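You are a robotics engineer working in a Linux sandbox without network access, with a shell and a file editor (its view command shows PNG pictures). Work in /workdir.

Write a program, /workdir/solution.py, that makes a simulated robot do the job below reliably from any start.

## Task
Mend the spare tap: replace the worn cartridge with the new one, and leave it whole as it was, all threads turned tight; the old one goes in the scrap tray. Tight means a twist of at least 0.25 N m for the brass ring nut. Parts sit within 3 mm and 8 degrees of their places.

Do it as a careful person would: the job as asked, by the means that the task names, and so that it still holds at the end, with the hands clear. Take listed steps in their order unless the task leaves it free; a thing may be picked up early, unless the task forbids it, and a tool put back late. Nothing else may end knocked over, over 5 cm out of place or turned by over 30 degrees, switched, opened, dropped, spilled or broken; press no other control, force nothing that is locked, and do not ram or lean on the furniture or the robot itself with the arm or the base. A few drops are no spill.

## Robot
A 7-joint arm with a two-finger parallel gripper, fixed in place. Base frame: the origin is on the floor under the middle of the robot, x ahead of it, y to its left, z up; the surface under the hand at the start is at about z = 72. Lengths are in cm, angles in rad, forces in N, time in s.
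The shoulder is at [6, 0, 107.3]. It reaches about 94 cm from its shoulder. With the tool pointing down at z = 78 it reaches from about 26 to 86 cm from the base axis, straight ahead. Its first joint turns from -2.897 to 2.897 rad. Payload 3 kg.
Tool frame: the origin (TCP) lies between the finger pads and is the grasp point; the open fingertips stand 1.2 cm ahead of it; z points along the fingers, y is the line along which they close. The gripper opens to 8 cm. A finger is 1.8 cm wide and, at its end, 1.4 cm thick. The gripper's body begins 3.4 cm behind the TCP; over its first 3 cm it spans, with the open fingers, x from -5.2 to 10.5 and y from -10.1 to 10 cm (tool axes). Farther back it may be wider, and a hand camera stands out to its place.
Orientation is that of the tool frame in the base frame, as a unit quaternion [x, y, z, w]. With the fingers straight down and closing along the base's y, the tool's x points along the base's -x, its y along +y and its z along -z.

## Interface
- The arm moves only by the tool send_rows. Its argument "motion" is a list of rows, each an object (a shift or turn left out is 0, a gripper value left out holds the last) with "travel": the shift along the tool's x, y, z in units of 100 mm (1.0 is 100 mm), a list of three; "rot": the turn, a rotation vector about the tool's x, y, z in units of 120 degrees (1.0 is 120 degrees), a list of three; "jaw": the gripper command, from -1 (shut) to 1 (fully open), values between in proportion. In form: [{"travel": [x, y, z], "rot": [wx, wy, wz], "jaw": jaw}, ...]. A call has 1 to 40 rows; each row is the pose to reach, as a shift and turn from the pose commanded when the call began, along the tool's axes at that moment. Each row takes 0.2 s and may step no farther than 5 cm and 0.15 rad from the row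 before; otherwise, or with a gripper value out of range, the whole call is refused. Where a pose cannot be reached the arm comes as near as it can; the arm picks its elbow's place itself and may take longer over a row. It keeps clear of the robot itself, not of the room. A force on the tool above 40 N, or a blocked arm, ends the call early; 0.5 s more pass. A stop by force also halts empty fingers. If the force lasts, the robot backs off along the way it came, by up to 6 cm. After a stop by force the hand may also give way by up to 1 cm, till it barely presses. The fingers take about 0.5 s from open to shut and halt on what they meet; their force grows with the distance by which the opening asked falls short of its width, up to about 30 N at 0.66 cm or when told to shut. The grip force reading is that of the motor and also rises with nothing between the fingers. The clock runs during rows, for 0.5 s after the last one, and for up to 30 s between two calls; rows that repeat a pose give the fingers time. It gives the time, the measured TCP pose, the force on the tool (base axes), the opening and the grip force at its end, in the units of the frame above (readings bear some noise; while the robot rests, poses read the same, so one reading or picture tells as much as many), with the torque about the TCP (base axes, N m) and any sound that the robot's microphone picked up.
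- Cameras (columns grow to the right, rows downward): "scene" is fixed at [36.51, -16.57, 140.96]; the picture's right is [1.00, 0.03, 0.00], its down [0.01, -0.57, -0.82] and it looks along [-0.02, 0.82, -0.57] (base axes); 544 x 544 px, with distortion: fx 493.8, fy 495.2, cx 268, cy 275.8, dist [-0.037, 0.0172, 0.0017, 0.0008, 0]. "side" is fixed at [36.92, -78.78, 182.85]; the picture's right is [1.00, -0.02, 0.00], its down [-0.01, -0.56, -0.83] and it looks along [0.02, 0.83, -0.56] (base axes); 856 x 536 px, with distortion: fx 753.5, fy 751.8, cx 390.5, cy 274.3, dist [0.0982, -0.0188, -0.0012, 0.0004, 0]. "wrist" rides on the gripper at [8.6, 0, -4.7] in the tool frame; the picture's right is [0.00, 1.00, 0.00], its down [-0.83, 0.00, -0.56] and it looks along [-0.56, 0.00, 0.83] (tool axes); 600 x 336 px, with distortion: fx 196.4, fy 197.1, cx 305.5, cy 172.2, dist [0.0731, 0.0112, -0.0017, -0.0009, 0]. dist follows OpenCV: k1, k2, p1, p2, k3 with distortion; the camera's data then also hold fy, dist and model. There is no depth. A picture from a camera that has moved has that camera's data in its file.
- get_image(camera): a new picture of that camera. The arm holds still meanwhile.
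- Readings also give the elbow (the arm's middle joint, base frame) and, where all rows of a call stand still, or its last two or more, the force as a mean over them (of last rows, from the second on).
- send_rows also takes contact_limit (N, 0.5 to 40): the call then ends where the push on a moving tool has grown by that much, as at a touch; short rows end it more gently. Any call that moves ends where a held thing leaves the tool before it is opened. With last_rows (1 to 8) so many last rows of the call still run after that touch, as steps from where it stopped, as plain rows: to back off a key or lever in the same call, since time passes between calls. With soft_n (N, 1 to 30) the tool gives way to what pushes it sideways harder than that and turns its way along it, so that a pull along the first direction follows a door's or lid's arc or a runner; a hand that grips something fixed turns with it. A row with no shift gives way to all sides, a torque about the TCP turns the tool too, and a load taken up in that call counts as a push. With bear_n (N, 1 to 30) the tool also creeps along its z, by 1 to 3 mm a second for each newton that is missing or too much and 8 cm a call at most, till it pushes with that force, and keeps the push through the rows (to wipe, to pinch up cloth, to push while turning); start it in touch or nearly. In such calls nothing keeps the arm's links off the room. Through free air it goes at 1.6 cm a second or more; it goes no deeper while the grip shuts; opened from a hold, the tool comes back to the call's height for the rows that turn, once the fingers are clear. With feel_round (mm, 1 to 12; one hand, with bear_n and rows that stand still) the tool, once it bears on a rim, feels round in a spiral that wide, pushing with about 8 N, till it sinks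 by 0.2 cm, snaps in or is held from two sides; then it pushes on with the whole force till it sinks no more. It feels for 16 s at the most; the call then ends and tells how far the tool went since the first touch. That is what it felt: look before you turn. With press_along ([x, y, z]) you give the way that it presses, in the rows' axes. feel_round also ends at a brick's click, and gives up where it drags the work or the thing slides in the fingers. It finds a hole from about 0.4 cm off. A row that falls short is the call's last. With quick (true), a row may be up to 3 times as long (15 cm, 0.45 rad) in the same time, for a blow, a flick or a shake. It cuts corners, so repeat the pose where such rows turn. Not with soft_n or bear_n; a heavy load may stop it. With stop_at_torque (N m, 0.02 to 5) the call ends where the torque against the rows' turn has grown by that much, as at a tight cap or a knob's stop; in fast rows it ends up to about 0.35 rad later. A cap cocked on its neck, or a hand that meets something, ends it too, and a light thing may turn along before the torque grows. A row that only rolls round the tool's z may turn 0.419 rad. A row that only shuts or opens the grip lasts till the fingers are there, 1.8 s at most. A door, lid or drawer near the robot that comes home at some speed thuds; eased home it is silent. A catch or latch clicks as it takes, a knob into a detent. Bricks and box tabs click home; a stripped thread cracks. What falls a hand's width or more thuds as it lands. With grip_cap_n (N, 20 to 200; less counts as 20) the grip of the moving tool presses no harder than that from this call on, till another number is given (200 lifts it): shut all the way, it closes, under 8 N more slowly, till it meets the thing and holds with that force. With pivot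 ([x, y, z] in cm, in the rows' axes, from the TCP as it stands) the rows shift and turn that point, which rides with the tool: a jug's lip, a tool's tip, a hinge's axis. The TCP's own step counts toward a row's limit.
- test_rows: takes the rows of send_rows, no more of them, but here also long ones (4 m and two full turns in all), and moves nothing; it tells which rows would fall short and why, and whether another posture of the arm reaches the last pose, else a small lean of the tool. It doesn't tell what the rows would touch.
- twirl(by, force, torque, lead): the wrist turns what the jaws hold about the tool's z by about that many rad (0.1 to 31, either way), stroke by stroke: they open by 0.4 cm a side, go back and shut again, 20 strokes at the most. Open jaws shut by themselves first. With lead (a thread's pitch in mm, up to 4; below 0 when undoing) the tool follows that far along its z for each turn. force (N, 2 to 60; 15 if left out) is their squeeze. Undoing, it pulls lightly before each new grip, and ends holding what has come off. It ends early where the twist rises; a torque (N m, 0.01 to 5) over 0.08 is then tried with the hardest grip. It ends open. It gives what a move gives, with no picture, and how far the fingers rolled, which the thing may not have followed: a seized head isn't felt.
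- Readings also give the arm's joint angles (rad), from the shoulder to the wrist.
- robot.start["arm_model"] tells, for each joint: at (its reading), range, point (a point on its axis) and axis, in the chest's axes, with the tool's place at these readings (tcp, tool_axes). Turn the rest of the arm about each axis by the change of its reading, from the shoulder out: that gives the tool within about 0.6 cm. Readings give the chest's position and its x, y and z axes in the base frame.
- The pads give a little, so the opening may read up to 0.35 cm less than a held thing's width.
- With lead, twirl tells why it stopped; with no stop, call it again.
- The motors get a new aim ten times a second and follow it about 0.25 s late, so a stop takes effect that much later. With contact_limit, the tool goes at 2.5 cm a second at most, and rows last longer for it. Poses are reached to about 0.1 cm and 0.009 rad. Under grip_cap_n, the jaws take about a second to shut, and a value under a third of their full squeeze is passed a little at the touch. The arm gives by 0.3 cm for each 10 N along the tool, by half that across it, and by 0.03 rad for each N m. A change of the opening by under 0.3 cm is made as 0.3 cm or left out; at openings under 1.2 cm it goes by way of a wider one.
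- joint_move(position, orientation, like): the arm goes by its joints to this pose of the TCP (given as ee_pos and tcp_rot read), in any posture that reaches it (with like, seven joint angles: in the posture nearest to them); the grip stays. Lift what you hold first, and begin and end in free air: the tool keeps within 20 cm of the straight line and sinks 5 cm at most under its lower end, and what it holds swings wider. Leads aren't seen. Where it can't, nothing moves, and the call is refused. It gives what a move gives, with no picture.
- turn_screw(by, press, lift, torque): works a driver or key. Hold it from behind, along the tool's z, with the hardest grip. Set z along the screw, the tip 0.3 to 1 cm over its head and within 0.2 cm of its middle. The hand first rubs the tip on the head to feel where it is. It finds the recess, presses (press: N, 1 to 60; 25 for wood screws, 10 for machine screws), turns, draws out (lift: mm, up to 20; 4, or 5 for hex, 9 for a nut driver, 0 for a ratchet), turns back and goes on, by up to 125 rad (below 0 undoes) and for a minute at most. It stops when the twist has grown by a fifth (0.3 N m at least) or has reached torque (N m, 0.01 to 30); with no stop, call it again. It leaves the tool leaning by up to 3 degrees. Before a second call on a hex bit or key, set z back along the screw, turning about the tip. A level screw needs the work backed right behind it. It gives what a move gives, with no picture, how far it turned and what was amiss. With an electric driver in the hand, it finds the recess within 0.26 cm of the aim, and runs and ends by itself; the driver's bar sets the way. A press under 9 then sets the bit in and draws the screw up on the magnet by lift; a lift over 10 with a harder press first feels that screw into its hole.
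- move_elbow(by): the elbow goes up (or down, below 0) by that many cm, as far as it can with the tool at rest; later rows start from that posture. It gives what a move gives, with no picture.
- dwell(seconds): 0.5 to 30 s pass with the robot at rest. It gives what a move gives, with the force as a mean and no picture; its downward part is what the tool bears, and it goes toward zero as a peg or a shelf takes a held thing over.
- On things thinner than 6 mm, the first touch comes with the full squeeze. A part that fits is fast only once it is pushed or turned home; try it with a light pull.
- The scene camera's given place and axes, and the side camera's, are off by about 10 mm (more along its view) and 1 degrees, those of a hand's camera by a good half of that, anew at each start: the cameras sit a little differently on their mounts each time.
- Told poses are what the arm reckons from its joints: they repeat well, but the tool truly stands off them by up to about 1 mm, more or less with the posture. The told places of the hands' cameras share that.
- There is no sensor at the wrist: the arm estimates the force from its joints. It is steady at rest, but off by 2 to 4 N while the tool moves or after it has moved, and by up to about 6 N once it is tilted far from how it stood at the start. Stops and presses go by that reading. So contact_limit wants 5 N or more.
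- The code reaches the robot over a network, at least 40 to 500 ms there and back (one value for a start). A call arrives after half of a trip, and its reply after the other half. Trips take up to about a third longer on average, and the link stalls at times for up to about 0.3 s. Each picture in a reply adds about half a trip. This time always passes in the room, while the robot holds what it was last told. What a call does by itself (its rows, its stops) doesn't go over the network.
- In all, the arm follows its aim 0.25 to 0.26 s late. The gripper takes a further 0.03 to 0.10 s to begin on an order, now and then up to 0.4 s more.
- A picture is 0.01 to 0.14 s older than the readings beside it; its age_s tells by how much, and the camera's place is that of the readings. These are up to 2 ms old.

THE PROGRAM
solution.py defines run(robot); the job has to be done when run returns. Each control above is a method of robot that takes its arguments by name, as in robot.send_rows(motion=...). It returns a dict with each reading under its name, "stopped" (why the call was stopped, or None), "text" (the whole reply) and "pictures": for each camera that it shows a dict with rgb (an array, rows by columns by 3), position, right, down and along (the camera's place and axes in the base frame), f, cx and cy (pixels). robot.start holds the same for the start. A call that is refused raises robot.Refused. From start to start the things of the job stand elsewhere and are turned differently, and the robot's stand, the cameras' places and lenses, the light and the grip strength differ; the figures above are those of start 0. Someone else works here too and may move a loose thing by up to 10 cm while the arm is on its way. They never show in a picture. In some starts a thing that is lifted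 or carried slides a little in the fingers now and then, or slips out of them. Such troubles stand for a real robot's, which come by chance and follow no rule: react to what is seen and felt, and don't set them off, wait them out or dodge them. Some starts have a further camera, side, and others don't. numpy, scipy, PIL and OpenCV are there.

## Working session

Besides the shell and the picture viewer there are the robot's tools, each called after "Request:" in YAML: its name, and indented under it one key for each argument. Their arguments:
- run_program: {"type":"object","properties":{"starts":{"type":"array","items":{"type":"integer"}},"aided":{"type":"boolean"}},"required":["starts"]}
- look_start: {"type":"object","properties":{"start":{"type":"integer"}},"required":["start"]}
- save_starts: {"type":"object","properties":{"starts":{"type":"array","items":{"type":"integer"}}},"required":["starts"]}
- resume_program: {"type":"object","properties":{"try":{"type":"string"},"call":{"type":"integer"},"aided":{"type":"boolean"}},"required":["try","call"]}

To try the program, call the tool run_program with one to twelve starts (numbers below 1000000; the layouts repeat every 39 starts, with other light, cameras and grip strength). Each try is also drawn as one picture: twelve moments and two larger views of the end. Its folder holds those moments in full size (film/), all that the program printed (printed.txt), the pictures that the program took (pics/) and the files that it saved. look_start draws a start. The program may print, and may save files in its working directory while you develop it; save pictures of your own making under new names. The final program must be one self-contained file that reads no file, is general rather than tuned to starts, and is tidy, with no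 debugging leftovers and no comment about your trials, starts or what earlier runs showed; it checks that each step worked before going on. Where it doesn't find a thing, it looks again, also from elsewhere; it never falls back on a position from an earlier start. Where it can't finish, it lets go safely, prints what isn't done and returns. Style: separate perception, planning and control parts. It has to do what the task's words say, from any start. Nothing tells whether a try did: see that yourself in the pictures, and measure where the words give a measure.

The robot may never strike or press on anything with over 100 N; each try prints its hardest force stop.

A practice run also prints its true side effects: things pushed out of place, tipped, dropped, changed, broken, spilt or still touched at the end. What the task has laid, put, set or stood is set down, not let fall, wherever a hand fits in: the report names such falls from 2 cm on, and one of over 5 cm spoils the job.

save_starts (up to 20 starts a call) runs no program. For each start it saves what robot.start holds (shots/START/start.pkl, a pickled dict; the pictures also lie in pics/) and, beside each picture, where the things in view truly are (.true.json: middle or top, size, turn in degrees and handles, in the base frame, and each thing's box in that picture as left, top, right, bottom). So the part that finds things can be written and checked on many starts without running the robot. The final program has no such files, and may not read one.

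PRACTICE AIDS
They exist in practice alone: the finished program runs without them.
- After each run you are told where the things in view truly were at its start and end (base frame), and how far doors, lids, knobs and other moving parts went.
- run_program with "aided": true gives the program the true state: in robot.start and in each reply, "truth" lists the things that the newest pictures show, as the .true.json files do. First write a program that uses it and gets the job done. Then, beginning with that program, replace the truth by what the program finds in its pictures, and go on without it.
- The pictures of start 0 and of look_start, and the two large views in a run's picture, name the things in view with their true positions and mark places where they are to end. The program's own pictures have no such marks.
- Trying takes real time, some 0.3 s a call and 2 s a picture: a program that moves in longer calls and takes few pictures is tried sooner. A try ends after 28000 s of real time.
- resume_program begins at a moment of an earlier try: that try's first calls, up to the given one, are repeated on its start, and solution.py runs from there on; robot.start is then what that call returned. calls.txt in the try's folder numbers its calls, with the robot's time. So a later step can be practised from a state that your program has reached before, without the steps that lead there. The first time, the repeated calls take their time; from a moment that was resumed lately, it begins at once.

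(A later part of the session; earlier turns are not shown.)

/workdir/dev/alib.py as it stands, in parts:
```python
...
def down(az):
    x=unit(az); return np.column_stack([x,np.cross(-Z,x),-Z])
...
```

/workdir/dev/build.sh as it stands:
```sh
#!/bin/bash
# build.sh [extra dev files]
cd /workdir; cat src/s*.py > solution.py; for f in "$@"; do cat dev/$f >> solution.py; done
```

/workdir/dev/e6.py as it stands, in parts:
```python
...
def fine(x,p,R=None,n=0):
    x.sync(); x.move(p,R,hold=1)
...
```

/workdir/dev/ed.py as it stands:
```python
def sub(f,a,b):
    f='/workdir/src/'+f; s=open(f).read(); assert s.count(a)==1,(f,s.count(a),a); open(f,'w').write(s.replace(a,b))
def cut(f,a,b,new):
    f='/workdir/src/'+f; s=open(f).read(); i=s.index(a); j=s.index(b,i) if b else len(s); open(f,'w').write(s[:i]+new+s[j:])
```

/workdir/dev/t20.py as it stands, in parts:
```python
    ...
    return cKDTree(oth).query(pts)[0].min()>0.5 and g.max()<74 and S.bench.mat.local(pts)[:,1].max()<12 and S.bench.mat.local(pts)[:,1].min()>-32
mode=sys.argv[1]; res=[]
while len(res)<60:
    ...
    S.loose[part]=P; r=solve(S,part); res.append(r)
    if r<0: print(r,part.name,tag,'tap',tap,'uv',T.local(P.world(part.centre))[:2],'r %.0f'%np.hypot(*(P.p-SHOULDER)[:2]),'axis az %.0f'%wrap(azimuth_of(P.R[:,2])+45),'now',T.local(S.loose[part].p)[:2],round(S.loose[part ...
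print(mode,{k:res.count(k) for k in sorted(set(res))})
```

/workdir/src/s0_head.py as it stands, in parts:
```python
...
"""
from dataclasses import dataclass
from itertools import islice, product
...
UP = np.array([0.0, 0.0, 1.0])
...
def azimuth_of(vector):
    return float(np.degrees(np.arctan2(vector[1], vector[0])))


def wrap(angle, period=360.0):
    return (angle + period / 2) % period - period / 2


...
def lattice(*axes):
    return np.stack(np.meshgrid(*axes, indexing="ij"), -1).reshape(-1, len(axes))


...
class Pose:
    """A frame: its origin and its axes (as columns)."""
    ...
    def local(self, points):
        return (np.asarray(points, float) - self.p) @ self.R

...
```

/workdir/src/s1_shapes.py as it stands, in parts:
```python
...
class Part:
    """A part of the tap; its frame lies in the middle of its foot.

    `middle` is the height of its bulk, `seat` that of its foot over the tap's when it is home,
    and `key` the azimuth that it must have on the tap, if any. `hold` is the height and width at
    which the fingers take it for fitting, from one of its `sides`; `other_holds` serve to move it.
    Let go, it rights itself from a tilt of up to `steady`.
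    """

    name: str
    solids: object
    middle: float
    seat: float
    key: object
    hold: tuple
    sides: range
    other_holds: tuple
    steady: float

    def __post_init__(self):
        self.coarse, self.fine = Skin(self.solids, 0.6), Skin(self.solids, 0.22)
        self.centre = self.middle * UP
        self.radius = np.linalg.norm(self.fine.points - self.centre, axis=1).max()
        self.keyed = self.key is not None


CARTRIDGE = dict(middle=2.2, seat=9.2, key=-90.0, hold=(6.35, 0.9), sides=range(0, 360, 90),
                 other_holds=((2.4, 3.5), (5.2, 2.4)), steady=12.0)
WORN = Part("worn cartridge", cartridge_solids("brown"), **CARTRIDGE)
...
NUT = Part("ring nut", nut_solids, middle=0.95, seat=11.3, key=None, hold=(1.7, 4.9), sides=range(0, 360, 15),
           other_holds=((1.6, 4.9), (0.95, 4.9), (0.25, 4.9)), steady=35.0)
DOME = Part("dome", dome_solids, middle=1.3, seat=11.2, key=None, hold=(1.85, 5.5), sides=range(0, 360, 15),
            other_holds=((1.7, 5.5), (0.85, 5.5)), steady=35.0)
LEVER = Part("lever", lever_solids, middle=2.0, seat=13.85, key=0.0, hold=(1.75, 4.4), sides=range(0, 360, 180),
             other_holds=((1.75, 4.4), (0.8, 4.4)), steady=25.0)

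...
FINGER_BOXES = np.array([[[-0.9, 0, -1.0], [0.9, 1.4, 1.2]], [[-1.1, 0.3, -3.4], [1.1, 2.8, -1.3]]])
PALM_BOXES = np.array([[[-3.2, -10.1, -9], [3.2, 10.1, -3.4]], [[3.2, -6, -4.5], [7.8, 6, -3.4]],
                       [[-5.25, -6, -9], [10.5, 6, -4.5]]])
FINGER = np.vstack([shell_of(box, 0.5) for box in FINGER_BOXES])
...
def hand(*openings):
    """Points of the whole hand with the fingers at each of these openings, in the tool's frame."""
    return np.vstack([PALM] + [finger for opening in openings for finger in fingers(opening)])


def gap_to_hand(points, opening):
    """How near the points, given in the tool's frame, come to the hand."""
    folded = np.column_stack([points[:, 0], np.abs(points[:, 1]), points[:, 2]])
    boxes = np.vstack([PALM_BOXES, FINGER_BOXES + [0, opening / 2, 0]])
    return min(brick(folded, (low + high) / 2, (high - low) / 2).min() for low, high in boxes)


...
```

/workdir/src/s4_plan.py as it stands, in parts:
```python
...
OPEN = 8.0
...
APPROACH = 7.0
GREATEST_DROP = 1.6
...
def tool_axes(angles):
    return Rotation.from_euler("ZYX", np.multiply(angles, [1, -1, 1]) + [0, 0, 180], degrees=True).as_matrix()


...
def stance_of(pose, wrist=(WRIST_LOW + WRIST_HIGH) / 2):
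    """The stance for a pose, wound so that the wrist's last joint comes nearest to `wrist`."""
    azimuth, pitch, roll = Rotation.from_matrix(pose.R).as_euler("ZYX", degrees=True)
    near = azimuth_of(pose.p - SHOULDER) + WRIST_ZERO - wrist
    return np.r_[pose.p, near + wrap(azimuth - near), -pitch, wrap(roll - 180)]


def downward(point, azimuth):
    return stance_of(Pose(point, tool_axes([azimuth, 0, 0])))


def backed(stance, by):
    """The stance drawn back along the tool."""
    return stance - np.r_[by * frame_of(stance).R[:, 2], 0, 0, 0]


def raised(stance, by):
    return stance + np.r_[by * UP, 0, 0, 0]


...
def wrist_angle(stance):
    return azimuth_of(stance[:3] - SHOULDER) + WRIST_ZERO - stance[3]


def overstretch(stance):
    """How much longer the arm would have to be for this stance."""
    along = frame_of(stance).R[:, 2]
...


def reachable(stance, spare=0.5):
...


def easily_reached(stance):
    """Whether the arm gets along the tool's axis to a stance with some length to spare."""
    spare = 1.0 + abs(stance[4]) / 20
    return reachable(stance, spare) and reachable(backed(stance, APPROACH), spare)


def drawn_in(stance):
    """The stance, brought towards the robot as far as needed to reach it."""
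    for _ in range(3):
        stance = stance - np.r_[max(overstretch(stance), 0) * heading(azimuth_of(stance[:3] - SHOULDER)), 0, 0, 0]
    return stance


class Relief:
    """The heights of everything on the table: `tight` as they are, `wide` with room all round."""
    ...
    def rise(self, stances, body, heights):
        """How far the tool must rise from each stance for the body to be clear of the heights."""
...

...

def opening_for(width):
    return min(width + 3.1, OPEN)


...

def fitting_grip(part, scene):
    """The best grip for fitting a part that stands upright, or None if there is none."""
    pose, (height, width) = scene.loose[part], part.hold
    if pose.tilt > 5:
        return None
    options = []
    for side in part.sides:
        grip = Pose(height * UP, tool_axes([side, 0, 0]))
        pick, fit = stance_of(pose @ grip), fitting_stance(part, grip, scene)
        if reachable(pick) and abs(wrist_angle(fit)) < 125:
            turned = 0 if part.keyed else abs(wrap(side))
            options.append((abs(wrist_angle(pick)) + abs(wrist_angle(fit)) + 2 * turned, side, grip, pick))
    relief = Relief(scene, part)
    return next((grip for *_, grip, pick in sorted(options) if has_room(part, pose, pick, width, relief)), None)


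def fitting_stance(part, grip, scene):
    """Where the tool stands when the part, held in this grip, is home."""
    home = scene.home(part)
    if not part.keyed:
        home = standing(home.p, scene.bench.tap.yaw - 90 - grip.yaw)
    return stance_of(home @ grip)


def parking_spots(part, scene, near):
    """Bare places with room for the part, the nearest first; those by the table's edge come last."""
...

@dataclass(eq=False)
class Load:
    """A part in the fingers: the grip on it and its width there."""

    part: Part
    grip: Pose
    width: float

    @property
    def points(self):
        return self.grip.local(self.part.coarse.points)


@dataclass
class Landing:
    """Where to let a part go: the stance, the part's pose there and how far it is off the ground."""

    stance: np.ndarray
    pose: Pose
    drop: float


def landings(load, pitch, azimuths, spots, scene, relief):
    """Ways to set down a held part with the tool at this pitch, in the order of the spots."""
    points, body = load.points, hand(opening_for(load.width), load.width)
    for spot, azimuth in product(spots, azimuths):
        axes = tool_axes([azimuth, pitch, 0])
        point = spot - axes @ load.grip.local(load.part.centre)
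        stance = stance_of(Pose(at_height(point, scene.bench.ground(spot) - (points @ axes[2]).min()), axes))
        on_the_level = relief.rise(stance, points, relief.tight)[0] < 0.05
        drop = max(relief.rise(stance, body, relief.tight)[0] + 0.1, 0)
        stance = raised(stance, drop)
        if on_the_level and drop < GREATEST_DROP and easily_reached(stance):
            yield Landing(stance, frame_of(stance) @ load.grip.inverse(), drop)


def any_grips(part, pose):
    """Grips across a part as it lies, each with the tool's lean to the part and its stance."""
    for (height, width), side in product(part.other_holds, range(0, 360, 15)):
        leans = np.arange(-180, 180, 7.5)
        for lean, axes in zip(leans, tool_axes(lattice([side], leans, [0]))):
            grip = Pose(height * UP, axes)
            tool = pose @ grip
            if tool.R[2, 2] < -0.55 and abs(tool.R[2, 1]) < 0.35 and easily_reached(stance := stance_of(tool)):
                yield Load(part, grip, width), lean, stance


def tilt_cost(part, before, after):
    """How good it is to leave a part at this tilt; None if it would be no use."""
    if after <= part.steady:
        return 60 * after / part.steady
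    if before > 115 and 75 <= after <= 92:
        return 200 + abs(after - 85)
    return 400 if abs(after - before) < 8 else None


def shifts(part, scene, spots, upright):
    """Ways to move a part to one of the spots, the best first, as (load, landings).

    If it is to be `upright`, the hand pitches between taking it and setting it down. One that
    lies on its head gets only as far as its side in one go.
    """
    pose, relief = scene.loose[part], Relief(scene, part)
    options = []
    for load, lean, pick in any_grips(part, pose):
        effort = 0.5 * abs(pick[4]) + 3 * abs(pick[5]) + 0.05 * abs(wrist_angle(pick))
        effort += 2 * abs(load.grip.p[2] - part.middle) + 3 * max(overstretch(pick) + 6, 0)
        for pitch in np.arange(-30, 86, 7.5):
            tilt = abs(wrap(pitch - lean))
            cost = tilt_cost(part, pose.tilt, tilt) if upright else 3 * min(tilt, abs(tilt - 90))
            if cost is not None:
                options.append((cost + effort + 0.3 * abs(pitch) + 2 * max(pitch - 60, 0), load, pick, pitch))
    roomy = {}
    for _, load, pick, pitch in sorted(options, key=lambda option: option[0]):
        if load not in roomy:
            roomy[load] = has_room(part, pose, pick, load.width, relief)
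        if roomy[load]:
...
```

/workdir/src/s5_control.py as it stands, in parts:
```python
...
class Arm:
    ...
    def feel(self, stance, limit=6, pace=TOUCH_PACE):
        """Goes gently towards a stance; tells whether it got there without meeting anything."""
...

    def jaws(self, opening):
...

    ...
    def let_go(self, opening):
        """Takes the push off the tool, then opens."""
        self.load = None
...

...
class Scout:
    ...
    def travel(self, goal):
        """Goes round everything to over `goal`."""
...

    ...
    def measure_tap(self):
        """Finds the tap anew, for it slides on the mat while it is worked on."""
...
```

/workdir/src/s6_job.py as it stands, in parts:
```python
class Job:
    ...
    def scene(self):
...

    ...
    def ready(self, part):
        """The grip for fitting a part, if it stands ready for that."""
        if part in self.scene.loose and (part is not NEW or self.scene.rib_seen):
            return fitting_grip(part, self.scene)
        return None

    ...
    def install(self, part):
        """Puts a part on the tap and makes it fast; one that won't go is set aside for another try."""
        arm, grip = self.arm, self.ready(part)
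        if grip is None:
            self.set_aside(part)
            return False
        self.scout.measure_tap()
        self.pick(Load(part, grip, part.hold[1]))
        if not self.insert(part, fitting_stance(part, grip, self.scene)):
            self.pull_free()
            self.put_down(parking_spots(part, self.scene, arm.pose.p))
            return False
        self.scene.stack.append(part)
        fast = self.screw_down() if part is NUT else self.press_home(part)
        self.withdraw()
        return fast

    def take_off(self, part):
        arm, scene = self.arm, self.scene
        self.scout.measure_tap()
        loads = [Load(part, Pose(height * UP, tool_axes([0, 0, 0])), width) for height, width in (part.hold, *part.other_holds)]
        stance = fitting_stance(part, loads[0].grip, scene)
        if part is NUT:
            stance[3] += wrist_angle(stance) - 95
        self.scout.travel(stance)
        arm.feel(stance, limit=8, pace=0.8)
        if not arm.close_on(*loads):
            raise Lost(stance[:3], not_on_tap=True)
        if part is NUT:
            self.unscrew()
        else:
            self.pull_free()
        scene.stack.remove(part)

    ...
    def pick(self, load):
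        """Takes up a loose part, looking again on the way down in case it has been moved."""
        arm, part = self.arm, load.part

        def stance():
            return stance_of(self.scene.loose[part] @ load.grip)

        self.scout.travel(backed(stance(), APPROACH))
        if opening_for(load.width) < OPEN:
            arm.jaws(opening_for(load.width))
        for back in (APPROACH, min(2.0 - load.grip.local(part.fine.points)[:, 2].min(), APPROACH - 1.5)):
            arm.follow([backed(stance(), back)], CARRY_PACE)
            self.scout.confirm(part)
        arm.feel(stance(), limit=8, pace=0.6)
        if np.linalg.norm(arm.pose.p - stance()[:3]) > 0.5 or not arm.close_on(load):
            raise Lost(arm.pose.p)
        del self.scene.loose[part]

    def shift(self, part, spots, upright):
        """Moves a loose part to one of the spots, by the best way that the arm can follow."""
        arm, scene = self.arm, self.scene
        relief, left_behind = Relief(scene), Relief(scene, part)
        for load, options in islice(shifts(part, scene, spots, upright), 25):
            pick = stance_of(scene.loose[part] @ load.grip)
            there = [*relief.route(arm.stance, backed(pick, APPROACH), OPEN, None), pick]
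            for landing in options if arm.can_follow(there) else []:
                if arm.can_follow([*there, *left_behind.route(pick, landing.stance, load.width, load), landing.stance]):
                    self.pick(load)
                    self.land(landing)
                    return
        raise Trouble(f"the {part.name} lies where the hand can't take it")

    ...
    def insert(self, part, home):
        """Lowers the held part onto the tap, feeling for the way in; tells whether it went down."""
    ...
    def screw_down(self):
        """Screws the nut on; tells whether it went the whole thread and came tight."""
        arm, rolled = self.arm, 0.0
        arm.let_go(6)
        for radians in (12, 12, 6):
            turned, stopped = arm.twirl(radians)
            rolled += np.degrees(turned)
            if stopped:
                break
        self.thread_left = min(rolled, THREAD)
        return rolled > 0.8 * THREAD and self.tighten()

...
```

View /workdir/v/cam.png

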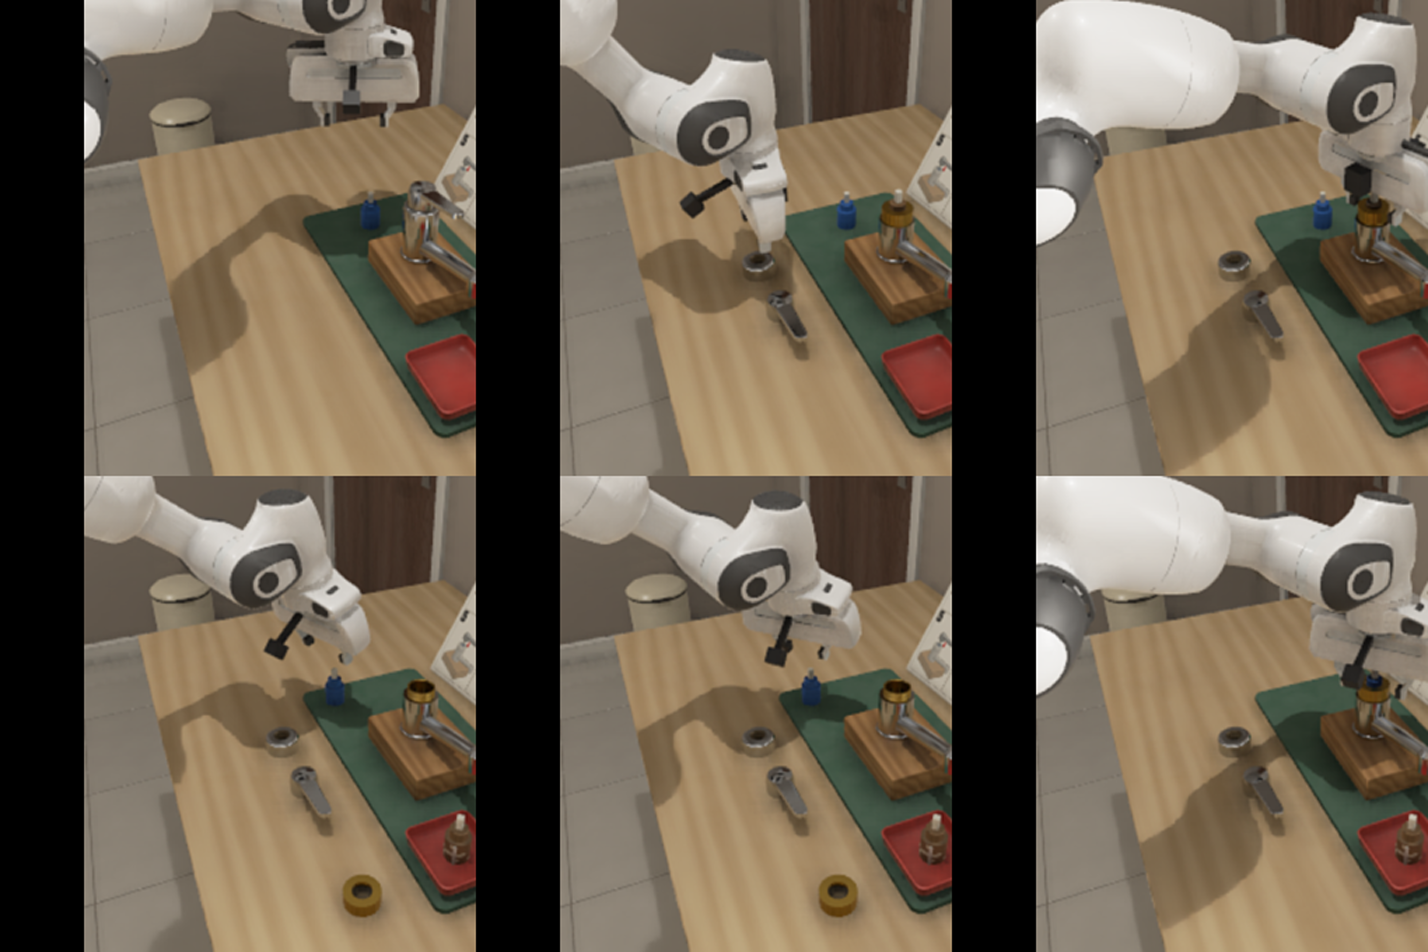

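```bash
cd /workdir/dev; python - <<'E'
from ed import *
sub('s1_shapes.py','''[[3.2, -6, -4.5], [7.8, 6, -3.4]],
                       [[-5.25, -6, -9], [10.5, 6, -4.5]]])''','''[[3.2, -2, -11], [10.5, 2, -3.5]],
                       [[-5.25, -6, -9], [0, 6, -4.5]]])''')
sub('s1_shapes.py','''which the fingers take it for fitting, from one of its `sides`; `other_holds` serve to move it.
''','''which the fingers take it for fitting, from one of its `sides`; `other_holds` serve to move it
    and are given as x, height and width.
''')
sub('s1_shapes.py','other_holds=((2.4, 3.5), (5.2, 2.4))','other_holds=((0, 2.4, 3.5), (0, 5.2, 2.4))')
sub('s1_shapes.py','other_holds=((1.6, 4.9), (0.95, 4.9), (0.25, 4.9))','other_holds=((0, 1.6, 4.9), (0, 0.95, 4.9), (0, 0.25, 4.9))')
sub('s1_shapes.py','other_holds=((1.7, 5.5), (0.85, 5.5))','other_holds=((0, 1.7, 5.5), (0, 0.85, 5.5))')
sub('s1_shapes.py','other_holds=((1.75, 4.4), (0.8, 4.4))','other_holds=((0, 1.75, 4.4), (0, 0.8, 4.4), (4.0, 2.8, 2.3))')
cut('s4_plan.py','def opening_for','def fitting_stance','''@dataclass(eq=False)
class Load:
    """A part and how the fingers take it: the grip, its width there and the opening to come in with."""

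    part: Part
    grip: Pose
    width: float
    opening: float = OPEN

    @property
    def points(self):
        return self.grip.local(self.part.coarse.points)


def opening_for(width):
    return min(width + 3.1, OPEN)


def with_room(load, pose, relief):
    """The load with an opening that lets the hand come along its own axis and close on it, or None."""
    stance, points = stance_of(pose @ load.grip), load.grip.local(load.part.fine.points)
    backs = np.linspace(0, APPROACH, 5)
    if gap_to_hand(points, load.width + 0.7) < 0.05:
        return None
    for opening in (opening_for(load.width), load.width + 1.4):
        if (relief.rise([backed(stance, by) for by in backs], hand(opening, load.width), relief.tight).max() <= 0
                and min(gap_to_hand(points + by * UP, opening) for by in backs) > 0.25):
            return replace(load, opening=opening)
    return None


def fitting_load(part, scene):
    """The best way to take a part that stands upright for fitting, or None if there is none."""
    pose, (height, width) = scene.loose[part], part.hold
    if pose.tilt > 5:
        return None
    options = []
    for side in part.sides:
        grip = Pose(height * UP, tool_axes([side, 0, 0]))
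        pick, fit = stance_of(pose @ grip), fitting_stance(part, grip, scene)
        if reachable(pick) and abs(wrist_angle(fit)) < 125:
            turned = 0 if part.keyed else abs(wrap(side))
            options.append((abs(wrist_angle(pick)) + abs(wrist_angle(fit)) + 2 * turned, side, grip))
    relief = Relief(scene, part)
    loads = (with_room(Load(part, grip, width), pose, relief) for *_, grip in sorted(options))
    return next(filter(None, loads), None)


''')
cut('s4_plan.py','''@dataclass(eq=False)
class Load:
    """A part in the fingers''','@dataclass\nclass Landing','')
cut('s4_plan.py','def any_grips',None,'''def any_grips(part, pose):
    """Grips across a part as it lies, each with the tool's lean to the part and its stance."""
    leans = np.arange(-180, 180, 7.5)
    for (x, height, width), side in product(part.other_holds, range(0, 360, 15)):
        for lean, axes in zip(leans, tool_axes(lattice([side], leans, [0]))):
            grip = Pose(np.array([x, 0, height]), axes)
            tool = pose @ grip
            if tool.R[2, 2] < -0.55 and abs(tool.R[2, 1]) < 0.45 and easily_reached(stance := stance_of(tool)):
                yield Load(part, grip, width), lean, stance


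def tilt_cost(part, before, after):
    """How good it is to leave a part at this tilt; None if it would be no use."""
    if after <= part.steady:
        return 60 * after / part.steady
    if before > 115 and 75 <= after <= 92:
        return 200 + abs(after - 85)
    return 400 + abs(after - before) if abs(after - before) < 16 else None


def leads_on(pose):
    """Whether a part left like this points where the wrist can go to stand it up."""
    return not 60 < pose.tilt < 120 or -140 < wrist_angle(downward(pose.p, azimuth_of(pose.R[:, 2]))) < 80


def shifts(part, scene, spots, upright):
    """Ways to move a part to one of the spots, the best first, as (load, landings).

    If it is to be `upright`, the hand pitches between taking it and setting it down. One that
    lies on its head gets only as far as its side in one go.
    """
    pose, relief = scene.loose[part], Relief(scene, part)
    pitches = np.arange(-30, 86, 7.5)
    ups = tool_axes(lattice([0], pitches, [0]))[:, 2]
    options = []
    for load, lean, pick in any_grips(part, pose):
        effort = 0.5 * abs(pick[4]) + 3 * abs(pick[5]) + 0.05 * abs(wrist_angle(pick))
        effort += 2 * np.linalg.norm(load.grip.p - part.centre) + 3 * max(overstretch(pick) + 6, 0)
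        heights = load.points @ ups.T
        for pitch, top_heavy in zip(pitches, heights.mean(0) - heights.min(0)):
            tilt = abs(wrap(pitch - lean))
            cost = tilt_cost(part, pose.tilt, tilt) if upright else 3 * min(tilt, abs(tilt - 90))
            if cost is not None:
                options.append((cost + effort + 10 * top_heavy + 0.3 * abs(pitch) + 2 * max(pitch - 60, 0), load, pitch))
    roomy = {}
    for _, load, pitch in sorted(options, key=lambda option: option[0]):
        if load not in roomy:
            roomy[load] = with_room(load, pose, relief)
        if roomy[load]:
            turns = [15, 180, -15, 45] if pitch > 10 else [-90, -45, -135, 180, 0, 45]
            found = landings(load, pitch, scene.bench.mat.yaw + np.array(turns), spots, scene, relief)
            found = list(islice((each for each in found if leads_on(each.pose) or not upright), 15))
            if found:
                yield roomy[load], sorted(found, key=lambda landing: round(landing.drop, 1))[:4]
''')
sub('s0_head.py','from dataclasses import dataclass','from dataclasses import dataclass, replace')
sub('s6_job.py','''"""The grip for fitting a part, if it stands ready for that."""''','''"""The way to take a part for fitting, if it stands ready for that."""''')
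sub('s6_job.py','return fitting_grip(part, self.scene)','return fitting_load(part, self.scene)')
sub('s6_job.py','''        arm, grip = self.arm, self.ready(part)
        if grip is None:''','''        arm, load = self.arm, self.ready(part)
        if load is None:''')
sub('s6_job.py','''self.pick(Load(part, grip, part.hold[1]))
        if not self.insert(part, fitting_stance(part, grip, self.scene)):''','''self.pick(load)
        if not self.insert(part, fitting_stance(part, load.grip, self.scene)):''')
sub('s6_job.py','''        loads = [Load(part, Pose(height * UP, tool_axes([0, 0, 0])), width) for height, width in (part.hold, *part.other_holds)]
''','''        holds = [part.hold] + [(height, width) for x, height, width in part.other_holds if x == 0]
        loads = [Load(part, Pose(height * UP, tool_axes([0, 0, 0])), width) for height, width in holds]
''')
sub('s6_job.py','''        if opening_for(load.width) < OPEN:
            arm.jaws(opening_for(load.width))
''','''        if load.opening < OPEN:
            arm.jaws(load.opening)
''')
E
sed -i 's/fitting_grip(/fitting_load(/' t20.py
export OMP_NUM_THREADS=1; (python t20.py mover > /tmp/m.txt 2>&1 &); python t20.py fall 2>&1 | tail -30; sleep 3; cat /tmp/m.txt
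```

```text
-1 dome t0 tap [47.7, 67.5] uv [-23.4  -0.8] r 87 axis az 45 now [-23.4  -0.8] 0
-1 lever t90 tap [47.7, 67.5] uv [ 2.  -9.7] r 68 axis az 157 now [  3.8 -10.5] 90
-1 new cartridge t90 tap [47.7, 67.5] uv [-20.2  -6.5] r 81 axis az 19 now [-22.3  -7.2] 90
-1 lever t90 tap [51.3, 64] uv [-21.6   0.1] r 83 axis az 69 now [-22.3  -1.8] 90
-1 lever t23 tap [40.7, 67.5] uv [-9.1 -0.6] r 79 axis az -89 now [-9.1  0.1] 23
-1 lever t162 tap [47.7, 46.3] uv [-21.9 -14.2] r 54 axis az -160 now [-20.9  -7.5] 90
-2 lever t162 tap [58.3, 56.9] uv [-17.2  -5.2] r 74 axis az 115 now [-20.4  -8.4] 90
-1 new cartridge t90 tap [51.3, 56.9] uv [  5.1 -10.8] r 60 axis az 41 now [  3.4 -12.3] 90
-2 lever t162 tap [58.3, 56.9] uv [-8.8  1.2] r 79 axis az 76 now [-16.9  -9. ] 90
-1 lever t90 tap [40.7, 67.5] uv [-12.4  -1.3] r 77 axis az 126 now [-11.2  -2.9] 90
-1 lever t90 tap [51.3, 56.9] uv [  0.3 -14.8] r 57 axis az 164 now [  2.2 -15.3] 90
-1 new cartridge t90 tap [47.7, 67.5] uv [  8.4 -15.4] r 61 axis az 131 now [  9.9 -17.1] 90
-2 lever t90 tap [58.3, 56.9] uv [ -5.3 -11.7] r 65 axis az 148 now [ -1.4 -20.9] 90
-1 ring nut t180 tap [54.8, 60.5] uv [-17.    4.1] r 85 axis az -73 now [-17.    4.1] 180
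-1 new cartridge t90 tap [47.7, 67.5] uv [-18.  -1.] r 83 axis az 53 now [-19.4  -2.7] 90
-1 lever t90 tap [44.2, 64] uv [-12.6   1.6] r 78 axis az 141 now [-11.    0.3] 90
-1 new cartridge t90 tap [47.7, 67.5] uv [-10.4  -4. ] r 76 axis az 128 now [-9.1 -5.8] 90
fall {-2: 3, -1: 14, 0: 11, 1: 12, 2: 20}
-1 ring nut  tap [47.7, 67.5] uv [-18.4 -13.4] r 74 axis az 45 now [-18.4 -13.4] 0
-1 new cartridge  tap [40.7, 67.5] uv [-21.1   2. ] r 86 axis az 45 now [-21.1   2. ] 0
-1 lever  tap [51.3, 49.9] uv [ -2.6 -12.7] r 55 axis az 45 now [ -2.6 -12.7] 0
-1 new cartridge  tap [51.3, 64] uv [-11.9   5.4] r 86 axis az 45 now [-11.9   5.4] 0
-1 new cartridge  tap [47.7, 67.5] uv [-14.8   5.6] r 89 axis az 45 now [-14.8   5.6] 0
mover {-1: 5, 0: 41, 1: 14}
```

```bash
cd /workdir/dev; python - <<'E'
s=open('t20.py').read()
s=s.replace("mode=sys.argv[1]","""def why(S,part):
    pose,relief=S.loose[part],Relief(S,part); G=list(any_grips(part,pose)); R=[(l,lean,st) for l,lean,st in G if with_room(l,pose,relief)]
    return 'grips %d roomy %d'%(len(G),len(R))+(' pitch %.0f..%.0f az %s'%(min(r[2][4] for r in R),max(r[2][4] for r in R),sorted({int(r[2][3]//20*20) for r in R})) if R else '')+' spots %d'%len(parking_spots(part,S,pose.p))
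mode=sys.argv[1]""").replace("round(S.loose[part].tilt))","round(S.loose[part].tilt),why(S,part))")
open('t20.py','w').write(s)
E
export OMP_NUM_THREADS=1; (python t20.py mover > /tmp/m.txt 2>&1 &); python t20.py fall 2>&1 | tail -30; sleep 3; cat /tmp/m.txt
```

```text
-1 dome t0 tap [47.7, 67.5] uv [-23.4  -0.8] r 87 axis az 45 now [-23.4  -0.8] 0 grips 0 roomy 0 spots 8
-1 lever t90 tap [47.7, 67.5] uv [ 2.  -9.7] r 68 axis az 157 now [  3.8 -10.5] 90 grips 100 roomy 0 spots 11
-1 new cartridge t90 tap [47.7, 67.5] uv [-20.2  -6.5] r 81 axis az 19 now [-22.3  -7.2] 90 grips 60 roomy 0 spots 3
-1 lever t90 tap [51.3, 64] uv [-21.6   0.1] r 83 axis az 69 now [-22.3  -1.8] 90 grips 16 roomy 0 spots 12
-1 lever t23 tap [40.7, 67.5] uv [-9.1 -0.6] r 79 axis az -89 now [-9.1  0.1] 23 grips 541 roomy 0 spots 11
-1 lever t162 tap [47.7, 46.3] uv [-21.9 -14.2] r 54 axis az -160 now [-20.9  -7.5] 90 grips 219 roomy 0 spots 13
-2 lever t162 tap [58.3, 56.9] uv [-17.2  -5.2] r 74 axis az 115 now [-20.4  -8.4] 90 grips 172 roomy 2 pitch -52..-45 az [180] spots 12
-1 new cartridge t90 tap [51.3, 56.9] uv [  5.1 -10.8] r 60 axis az 41 now [  3.4 -12.3] 90 grips 154 roomy 0 spots 4
-2 lever t162 tap [58.3, 56.9] uv [-8.8  1.2] r 79 axis az 76 now [-16.9  -9. ] 90 grips 206 roomy 7 pitch -30..52 az [140, 320] spots 12
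-1 lever t90 tap [40.7, 67.5] uv [-12.4  -1.3] r 77 axis az 126 now [-11.2  -2.9] 90 grips 91 roomy 0 spots 11
-1 lever t90 tap [51.3, 56.9] uv [  0.3 -14.8] r 57 axis az 164 now [  2.2 -15.3] 90 grips 142 roomy 0 spots 12
-1 new cartridge t90 tap [47.7, 67.5] uv [  8.4 -15.4] r 61 axis az 131 now [  9.9 -17.1] 90 grips 69 roomy 0 spots 3
-2 lever t90 tap [58.3, 56.9] uv [ -5.3 -11.7] r 65 axis az 148 now [ -1.4 -20.9] 90 grips 248 roomy 7 pitch -22..30 az [180, 360] spots 12
-1 ring nut t180 tap [54.8, 60.5] uv [-17.    4.1] r 85 axis az -73 now [-17.    4.1] 180 grips 0 roomy 0 spots 7
-1 new cartridge t90 tap [47.7, 67.5] uv [-18.  -1.] r 83 axis az 53 now [-19.4  -2.7] 90 grips 0 roomy 0 spots 3
-1 lever t90 tap [44.2, 64] uv [-12.6   1.6] r 78 axis az 141 now [-11.    0.3] 90 grips 62 roomy 0 spots 12
-1 new cartridge t90 tap [47.7, 67.5] uv [-10.4  -4. ] r 76 axis az 128 now [-9.1 -5.8] 90 grips 46 roomy 0 spots 3
fall {-2: 3, -1: 14, 0: 11, 1: 12, 2: 20}
-1 ring nut  tap [47.7, 67.5] uv [-18.4 -13.4] r 74 axis az 45 now [-18.4 -13.4] 0 grips 552 roomy 0 spots 6
-1 new cartridge  tap [40.7, 67.5] uv [-21.1   2. ] r 86 axis az 45 now [-21.1   2. ] 0 grips 0 roomy 0 spots 3
-1 lever  tap [51.3, 49.9] uv [ -2.6 -12.7] r 55 axis az 45 now [ -2.6 -12.7] 0 grips 815 roomy 0 spots 13
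-1 new cartridge  tap [51.3, 64] uv [-11.9   5.4] r 86 axis az 45 now [-11.9   5.4] 0 grips 0 roomy 0 spots 4
-1 new cartridge  tap [47.7, 67.5] uv [-14.8   5.6] r 89 axis az 45 now [-14.8   5.6] 0 grips 0 roomy 0 spots 3
mover {-1: 5, 0: 41, 1: 14}
```

```bash
cd /workdir/dev; python - <<'E'
from ed import *
cut('s4_plan.py','def easily_reached','def drawn_in','''def approachable(stance, spare):
    """Whether the arm gets along the tool's axis to a stance with this much length to spare."""
    return reachable(stance, spare) and reachable(backed(stance, APPROACH), spare)


''')
sub('s4_plan.py','drop < GREATEST_DROP and easily_reached(stance)','drop < GREATEST_DROP and approachable(stance, 1 + abs(pitch) / 20)')
sub('s4_plan.py','easily_reached(stance := stance_of(tool))','approachable(stance := stance_of(tool), 0.7)')
sub('s6_job.py','''        arm, rolled = self.arm, 0.0
        arm.let_go(6)
''','''        arm, rolled = self.arm, 0.0
        arm.let_go(OPEN)
        self.scout.measure_tap()
        stance = fitting_stance(NUT, Pose(NUT.hold[0] * UP, tool_axes([0, 0, 0])), self.scene)
        self.scout.travel(stance)
        arm.feel(raised(stance, THREAD_LEAD * THREAD / 360), limit=8, pace=0.8)
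''')
E
cd ..; dev/build.sh proxy.py; python -c "import solution" && echo ok
```

```text
ok
```

Request:
run_program:
  starts: [40,41,42,43,44,45,46,47,48,49,50,51]
  aided: true

```text
start 40: the program ran to its end; ended at 572 s after 201 calls; force stops 0; side effects: none; picture: runs/028_start40/film.png
truly, at the start (base frame, cm): new cartridge middle [41.3, 69.7, 76.5], turned 123.0 degrees; chrome dome middle [51.3, 64.0, 85.5], turned -45.0 degrees; chrome lever middle [54.1, 61.1, 89.0], turned -45.0 degrees; scrap tray top [62.2, 44.5, 73.4], turned -45.0 degrees
truly, at the end (base frame, cm): new cartridge middle [51.2, 64.0, 85.7], turned -46.0 degrees; chrome dome middle [51.2, 64.0, 85.5], turned -112.0 degrees; chrome lever middle [54.0, 61.1, 89.0], turned -46.0 degrees; worn cartridge middle [62.4, 44.6, 76.9], turned 0.0 degrees; scrap tray top [62.2, 44.6, 73.4], turned -45.0 degrees; spare tap middle [54.9, 60.3, 79.3], turned -46.0 degrees; green work board middle [52.7, 62.6, 72.5], turned -45.0 degrees; scrap tray middle [62.2, 44.6, 74.1], turned -45.0 degrees
Done: take off the lever
Done: take off the dome
Done: take off the ring nut
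Done: put the worn cartridge in the scrap tray
Done: fit the new cartridge
Done: fit the ring nut
Done: fit the dome
Done: fit the lever

start 41: the program ran to its end; ended at 413 s after 156 calls; force stops 0; side effects: none; picture: runs/028_start41/film.png
truly, at the start (base frame, cm): new cartridge middle [41.0, 66.1, 76.5], turned -88.0 degrees; chrome dome middle [51.3, 56.9, 85.5], turned -45.0 degrees; chrome lever middle [54.1, 54.0, 89.0], turned -45.0 degrees; scrap tray top [62.2, 37.5, 73.4], turned -45.0 degrees
truly, at the end (base frame, cm): new cartridge middle [51.2, 57.0, 85.7], turned -46.0 degrees; chrome dome middle [51.2, 57.0, 85.5], turned -46.0 degrees; chrome lever middle [54.1, 54.1, 89.0], turned -46.0 degrees; worn cartridge middle [62.0, 37.3, 76.9], turned 0.0 degrees; scrap tray top [62.2, 37.5, 73.4], turned -45.0 degrees; spare tap middle [54.8, 53.2, 79.3], turned -47.0 degrees; green work board middle [52.7, 55.5, 72.5], turned -45.0 degrees; scrap tray middle [62.2, 37.5, 74.1], turned -45.0 degrees
Done: take off the lever
Done: take off the dome
Done: take off the ring nut
Done: put the worn cartridge in the scrap tray
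Done: fit the new cartridge
Done: fit the ring nut
Done: fit the dome
Done: fit the lever

start 42: the program ran to its end; ended at 473 s after 149 calls; force stops 0; side effects: none; picture: runs/028_start42/film.png
truly, at the start (base frame, cm): new cartridge middle [33.4, 69.2, 76.5], turned 31.0 degrees; chrome dome middle [44.2, 64.0, 85.5], turned -45.0 degrees; chrome lever middle [47.1, 61.1, 89.0], turned -45.0 degrees; scrap tray top [55.2, 44.5, 73.4], turned -45.0 degrees
truly, at the end (base frame, cm): new cartridge middle [44.0, 63.9, 85.7], turned -44.0 degrees; chrome dome middle [44.0, 64.0, 85.5], turned -46.0 degrees; chrome lever middle [46.9, 61.1, 89.0], turned -45.0 degrees; worn cartridge middle [55.3, 44.5, 76.9], turned 0.0 degrees; scrap tray top [55.2, 44.6, 73.4], turned -45.0 degrees; spare tap middle [47.7, 60.3, 79.3], turned -45.0 degrees; green work board middle [45.6, 62.6, 72.5], turned -45.0 degrees; scrap tray middle [55.2, 44.6, 74.1], turned -45.0 degrees
Done: take off the lever
Done: take off the dome
Done: take off the ring nut
Done: put the worn cartridge in the scrap tray
Done: fit the new cartridge
Done: fit the ring nut
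Done: fit the dome
Done: fit the lever

start 43: the program ran to its end; ended at 455 s after 155 calls; force stops 1, the hardest at 40 N; side effects: none; picture: runs/028_start43/film.png
truly, at the start (base frame, cm): new cartridge middle [36.7, 67.5, 76.5], turned -79.0 degrees; chrome dome middle [47.7, 60.5, 85.5], turned -45.0 degrees; chrome lever middle [50.6, 57.6, 89.0], turned -45.0 degrees; scrap tray top [58.7, 41.0, 73.4], turned -45.0 degrees
truly, at the end (base frame, cm): new cartridge middle [47.7, 60.6, 85.7], turned -45.0 degrees; chrome dome middle [47.7, 60.6, 85.5], turned -46.0 degrees; chrome lever middle [50.6, 57.7, 89.0], turned -46.0 degrees; worn cartridge middle [58.5, 41.0, 76.9], turned 0.0 degrees; scrap tray top [58.7, 41.0, 73.4], turned -45.0 degrees; spare tap middle [51.4, 56.8, 79.3], turned -46.0 degrees; green work board middle [49.2, 59.1, 72.5], turned -45.0 degrees; scrap tray middle [58.7, 41.0, 74.1], turned -45.0 degrees
Done: take off the lever
Done: take off the dome
Done: take off the ring nut
Done: put the worn cartridge in the scrap tray
Done: fit the new cartridge
Done: fit the ring nut
Done: fit the dome
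Done: fit the lever

start 44: the program ran to its end; ended at 439 s after 155 calls; force stops 1, the hardest at 40 N; side effects: none; picture: runs/028_start44/film.png
truly, at the start (base frame, cm): new cartridge middle [33.7, 68.3, 76.5], turned 116.0 degrees; chrome dome middle [44.2, 64.0, 85.5], turned -45.0 degrees; chrome lever middle [47.1, 61.1, 89.0], turned -45.0 degrees; scrap tray top [55.2, 44.5, 73.4], turned -45.0 degrees; spare tap middle [47.9, 60.3, 79.3], turned -45.0 degrees; green work board middle [45.6, 62.6, 72.5], turned -45.0 degrees; scrap tray middle [55.2, 44.5, 74.1], turned -45.0 degrees
truly, at the end (base frame, cm): new cartridge middle [44.1, 64.0, 85.7], turned -46.0 degrees; chrome dome middle [44.1, 64.0, 85.5], turned -46.0 degrees; chrome lever middle [46.9, 61.1, 89.0], turned -46.0 degrees; worn cartridge middle [55.2, 44.5, 76.9], turned 0.0 degrees; scrap tray top [55.1, 44.5, 73.4], turned -45.0 degrees; spare tap middle [47.7, 60.2, 79.3], turned -46.0 degrees; green work board middle [45.6, 62.6, 72.5], turned -45.0 degrees; scrap tray middle [55.1, 44.5, 74.1], turned -45.0 degrees
Done: take off the lever
Done: take off the dome
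Done: take off the ring nut
Done: put the worn cartridge in the scrap tray
Done: fit the new cartridge
Done: fit the ring nut
Done: fit the dome
Done: fit the lever

start 45: the program ran to its end; ended at 416 s after 152 calls; force stops 0; side effects: none; picture: runs/028_start45/film.png
truly, at the start (base frame, cm): new cartridge middle [43.9, 69.1, 76.5], turned 64.0 degrees; chrome dome middle [54.8, 60.5, 85.5], turned -45.0 degrees; chrome lever middle [57.7, 57.6, 89.0], turned -45.0 degrees; scrap tray top [65.8, 41.0, 73.4], turned -45.0 degrees
truly, at the end (base frame, cm): new cartridge middle [54.7, 60.5, 85.7], turned -46.0 degrees; chrome dome middle [54.7, 60.5, 85.5], turned -45.0 degrees; chrome lever middle [57.6, 57.6, 89.0], turned -45.0 degrees; worn cartridge middle [65.8, 41.1, 76.9], turned 0.0 degrees; scrap tray top [65.8, 41.0, 73.4], turned -45.0 degrees; spare tap middle [58.4, 56.8, 79.3], turned -45.0 degrees; green work board middle [56.2, 59.1, 72.5], turned -45.0 degrees; scrap tray middle [65.8, 41.0, 74.1], turned -45.0 degrees
Done: take off the lever
Done: take off the dome
Done: take off the ring nut
Done: put the worn cartridge in the scrap tray
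Done: fit the new cartridge
Done: fit the ring nut
Done: fit the dome
Done: fit the lever

start 46: the program ran to its end; ended at 475 s after 176 calls; force stops 0; side effects: none; picture: runs/028_start46/film.png
truly, at the start (base frame, cm): new cartridge middle [38.8, 58.7, 76.5], turned 113.0 degrees; chrome dome middle [51.3, 49.9, 85.5], turned -45.0 degrees; chrome lever middle [54.1, 47.0, 89.0], turned -45.0 degrees; scrap tray top [62.2, 30.4, 73.4], turned -45.0 degrees; spare tap middle [55.0, 46.1, 79.3], turned -45.0 degrees; green work board middle [52.7, 48.4, 72.5], turned -45.0 degrees
truly, at the end (base frame, cm): new cartridge middle [51.2, 49.9, 85.7], turned -45.0 degrees; chrome dome middle [51.3, 49.9, 85.5], turned -46.0 degrees; chrome lever middle [54.1, 46.9, 89.0], turned -46.0 degrees; worn cartridge middle [62.3, 30.4, 76.9], turned 0.0 degrees; scrap tray top [62.2, 30.4, 73.4], turned -45.0 degrees; spare tap middle [54.9, 46.1, 79.3], turned -46.0 degrees; green work board middle [52.7, 48.4, 72.5], turned -45.0 degrees; scrap tray middle [62.2, 30.4, 74.1], turned -45.0 degrees
Done: take off the lever
Done: take off the dome
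Done: take off the ring nut
Done: put the worn cartridge in the scrap tray
Done: fit the new cartridge
Done: fit the ring nut
Done: fit the dome
Done: fit the lever

start 47: the program ran to its end; ended at 440 s after 149 calls; force stops 0; side effects: none; picture: runs/028_start47/film.png
truly, at the start (base frame, cm): new cartridge middle [34.3, 54.0, 76.5], turned -5.0 degrees; chrome dome middle [47.7, 46.3, 85.5], turned -45.0 degrees; chrome lever middle [50.6, 43.4, 89.0], turned -45.0 degrees; scrap tray top [58.7, 26.9, 73.4], turned -45.0 degrees; spare tap middle [51.4, 42.6, 79.3], turned -45.0 degrees
truly, at the end (base frame, cm): new cartridge middle [47.6, 46.4, 85.7], turned -46.0 degrees; chrome dome middle [47.6, 46.4, 85.5], turned -47.0 degrees; chrome lever middle [50.5, 43.5, 89.0], turned -46.0 degrees; worn cartridge middle [58.8, 26.9, 76.9], turned 0.0 degrees; scrap tray top [58.7, 26.9, 73.4], turned -45.0 degrees; spare tap middle [51.2, 42.6, 79.3], turned -47.0 degrees; green work board middle [49.2, 44.9, 72.5], turned -45.0 degrees; scrap tray middle [58.7, 26.9, 74.1], turned -45.0 degrees
Done: take off the lever
Done: take off the dome
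Done: take off the ring nut
Done: put the worn cartridge in the scrap tray
Done: fit the new cartridge
Done: fit the ring nut
Done: fit the dome
Done: fit the lever

start 48: the program ran to its end; ended at 448 s after 149 calls; force stops 0; side effects: none; picture: runs/028_start48/film.png
truly, at the start (base frame, cm): new cartridge middle [28.7, 63.0, 76.5], turned -17.0 degrees; chrome dome middle [40.7, 53.4, 85.5], turned -45.0 degrees; chrome lever middle [43.5, 50.5, 89.0], turned -45.0 degrees; scrap tray top [51.6, 33.9, 73.4], turned -45.0 degrees; scrap tray middle [51.6, 33.9, 74.1], turned -45.0 degrees; spare tap middle [44.4, 49.7, 79.3], turned -45.0 degrees
truly, at the end (base frame, cm): new cartridge middle [40.5, 53.4, 85.7], turned -46.0 degrees; chrome dome middle [40.5, 53.4, 85.5], turned -48.0 degrees; chrome lever middle [43.3, 50.5, 89.0], turned -47.0 degrees; worn cartridge middle [51.7, 33.9, 76.9], turned 0.0 degrees; scrap tray top [51.6, 33.9, 73.4], turned -45.0 degrees; spare tap middle [44.1, 49.6, 79.3], turned -47.0 degrees; green work board middle [42.1, 52.0, 72.5], turned -45.0 degrees; scrap tray middle [51.6, 33.9, 74.1], turned -45.0 degrees
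Done: take off the lever
Done: take off the dome
Done: take off the ring nut
Done: put the worn cartridge in the scrap tray
Done: fit the new cartridge
Done: fit the ring nut
Done: fit the dome
Done: fit the lever

start 49: the program ran to its end; ended at 427 s after 151 calls; force stops 0; side effects: none; picture: runs/028_start49/film.png
truly, at the start (base frame, cm): new cartridge middle [44.9, 64.6, 76.5], turned -5.0 degrees; chrome dome middle [58.3, 56.9, 85.5], turned -45.0 degrees; chrome lever middle [61.2, 54.0, 89.0], turned -45.0 degrees; scrap tray top [69.3, 37.5, 73.4], turned -45.0 degrees; spare tap middle [62.0, 53.2, 79.3], turned -45.0 degrees
truly, at the end (base frame, cm): new cartridge middle [58.1, 57.0, 85.7], turned -43.0 degrees; chrome dome middle [58.1, 57.0, 85.5], turned -46.0 degrees; chrome lever middle [61.0, 54.1, 89.0], turned -46.0 degrees; worn cartridge middle [69.2, 37.4, 76.9], turned 1.0 degrees; scrap tray top [69.3, 37.5, 73.4], turned -45.0 degrees; spare tap middle [61.8, 53.3, 79.3], turned -45.0 degrees; green work board middle [59.7, 55.5, 72.5], turned -45.0 degrees; scrap tray middle [69.3, 37.5, 74.1], turned -45.0 degrees
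Done: take off the lever
Done: take off the dome
Done: take off the ring nut
Done: put the worn cartridge in the scrap tray
Done: fit the new cartridge
Done: fit the ring nut
Done: fit the dome
Done: fit the lever

start 50: the program ran to its end; ended at 442 s after 154 calls; force stops 0; side effects: none; picture: runs/028_start50/film.png
truly, at the start (base frame, cm): new cartridge middle [32.5, 72.8, 76.5], turned 130.0 degrees; chrome dome middle [44.2, 64.0, 85.5], turned -45.0 degrees; chrome lever middle [47.1, 61.1, 89.0], turned -45.0 degrees; scrap tray top [55.2, 44.5, 73.4], turned -45.0 degrees
truly, at the end (base frame, cm): new cartridge middle [44.1, 64.0, 85.7], turned -46.0 degrees; chrome dome middle [44.1, 64.0, 85.5], turned -45.0 degrees; chrome lever middle [46.9, 61.1, 89.0], turned -46.0 degrees; worn cartridge middle [55.1, 44.5, 76.9], turned 0.0 degrees; scrap tray top [55.2, 44.6, 73.4], turned -45.0 degrees; spare tap middle [47.8, 60.3, 79.3], turned -45.0 degrees; green work board middle [45.6, 62.6, 72.5], turned -45.0 degrees; scrap tray middle [55.2, 44.6, 74.1], turned -45.0 degrees
Done: take off the lever
Done: take off the dome
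Done: take off the ring nut
Done: put the worn cartridge in the scrap tray
Done: fit the new cartridge
Done: fit the ring nut
Done: fit the dome
Done: fit the lever

start 51: the program ran to its end; ended at 430 s after 150 calls; force stops 0; side effects: none; picture: runs/028_start51/film.png
truly, at the start (base frame, cm): new cartridge middle [26.0, 72.7, 76.5], turned -3.0 degrees; chrome dome middle [40.7, 60.5, 85.5], turned -45.0 degrees; chrome lever middle [43.5, 57.6, 89.0], turned -45.0 degrees; scrap tray top [51.6, 41.0, 73.4], turned -45.0 degrees
truly, at the end (base frame, cm): new cartridge middle [40.5, 60.5, 85.7], turned -46.0 degrees; chrome dome middle [40.5, 60.5, 85.5], turned -47.0 degrees; chrome lever middle [43.4, 57.6, 89.0], turned -45.0 degrees; worn cartridge middle [51.5, 40.9, 76.9], turned 0.0 degrees; scrap tray top [51.6, 41.0, 73.4], turned -45.0 degrees; spare tap middle [44.2, 56.8, 79.3], turned -46.0 degrees; green work board middle [42.1, 59.0, 72.5], turned -45.0 degrees; scrap tray middle [51.6, 41.0, 74.1], turned -45.0 degrees
Done: take off the lever
Done: take off the dome
Done: take off the ring nut
Done: put the worn cartridge in the scrap tray
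Done: fit the new cartridge
Done: fit the ring nut
Done: fit the dome
Done: fit the lever
```

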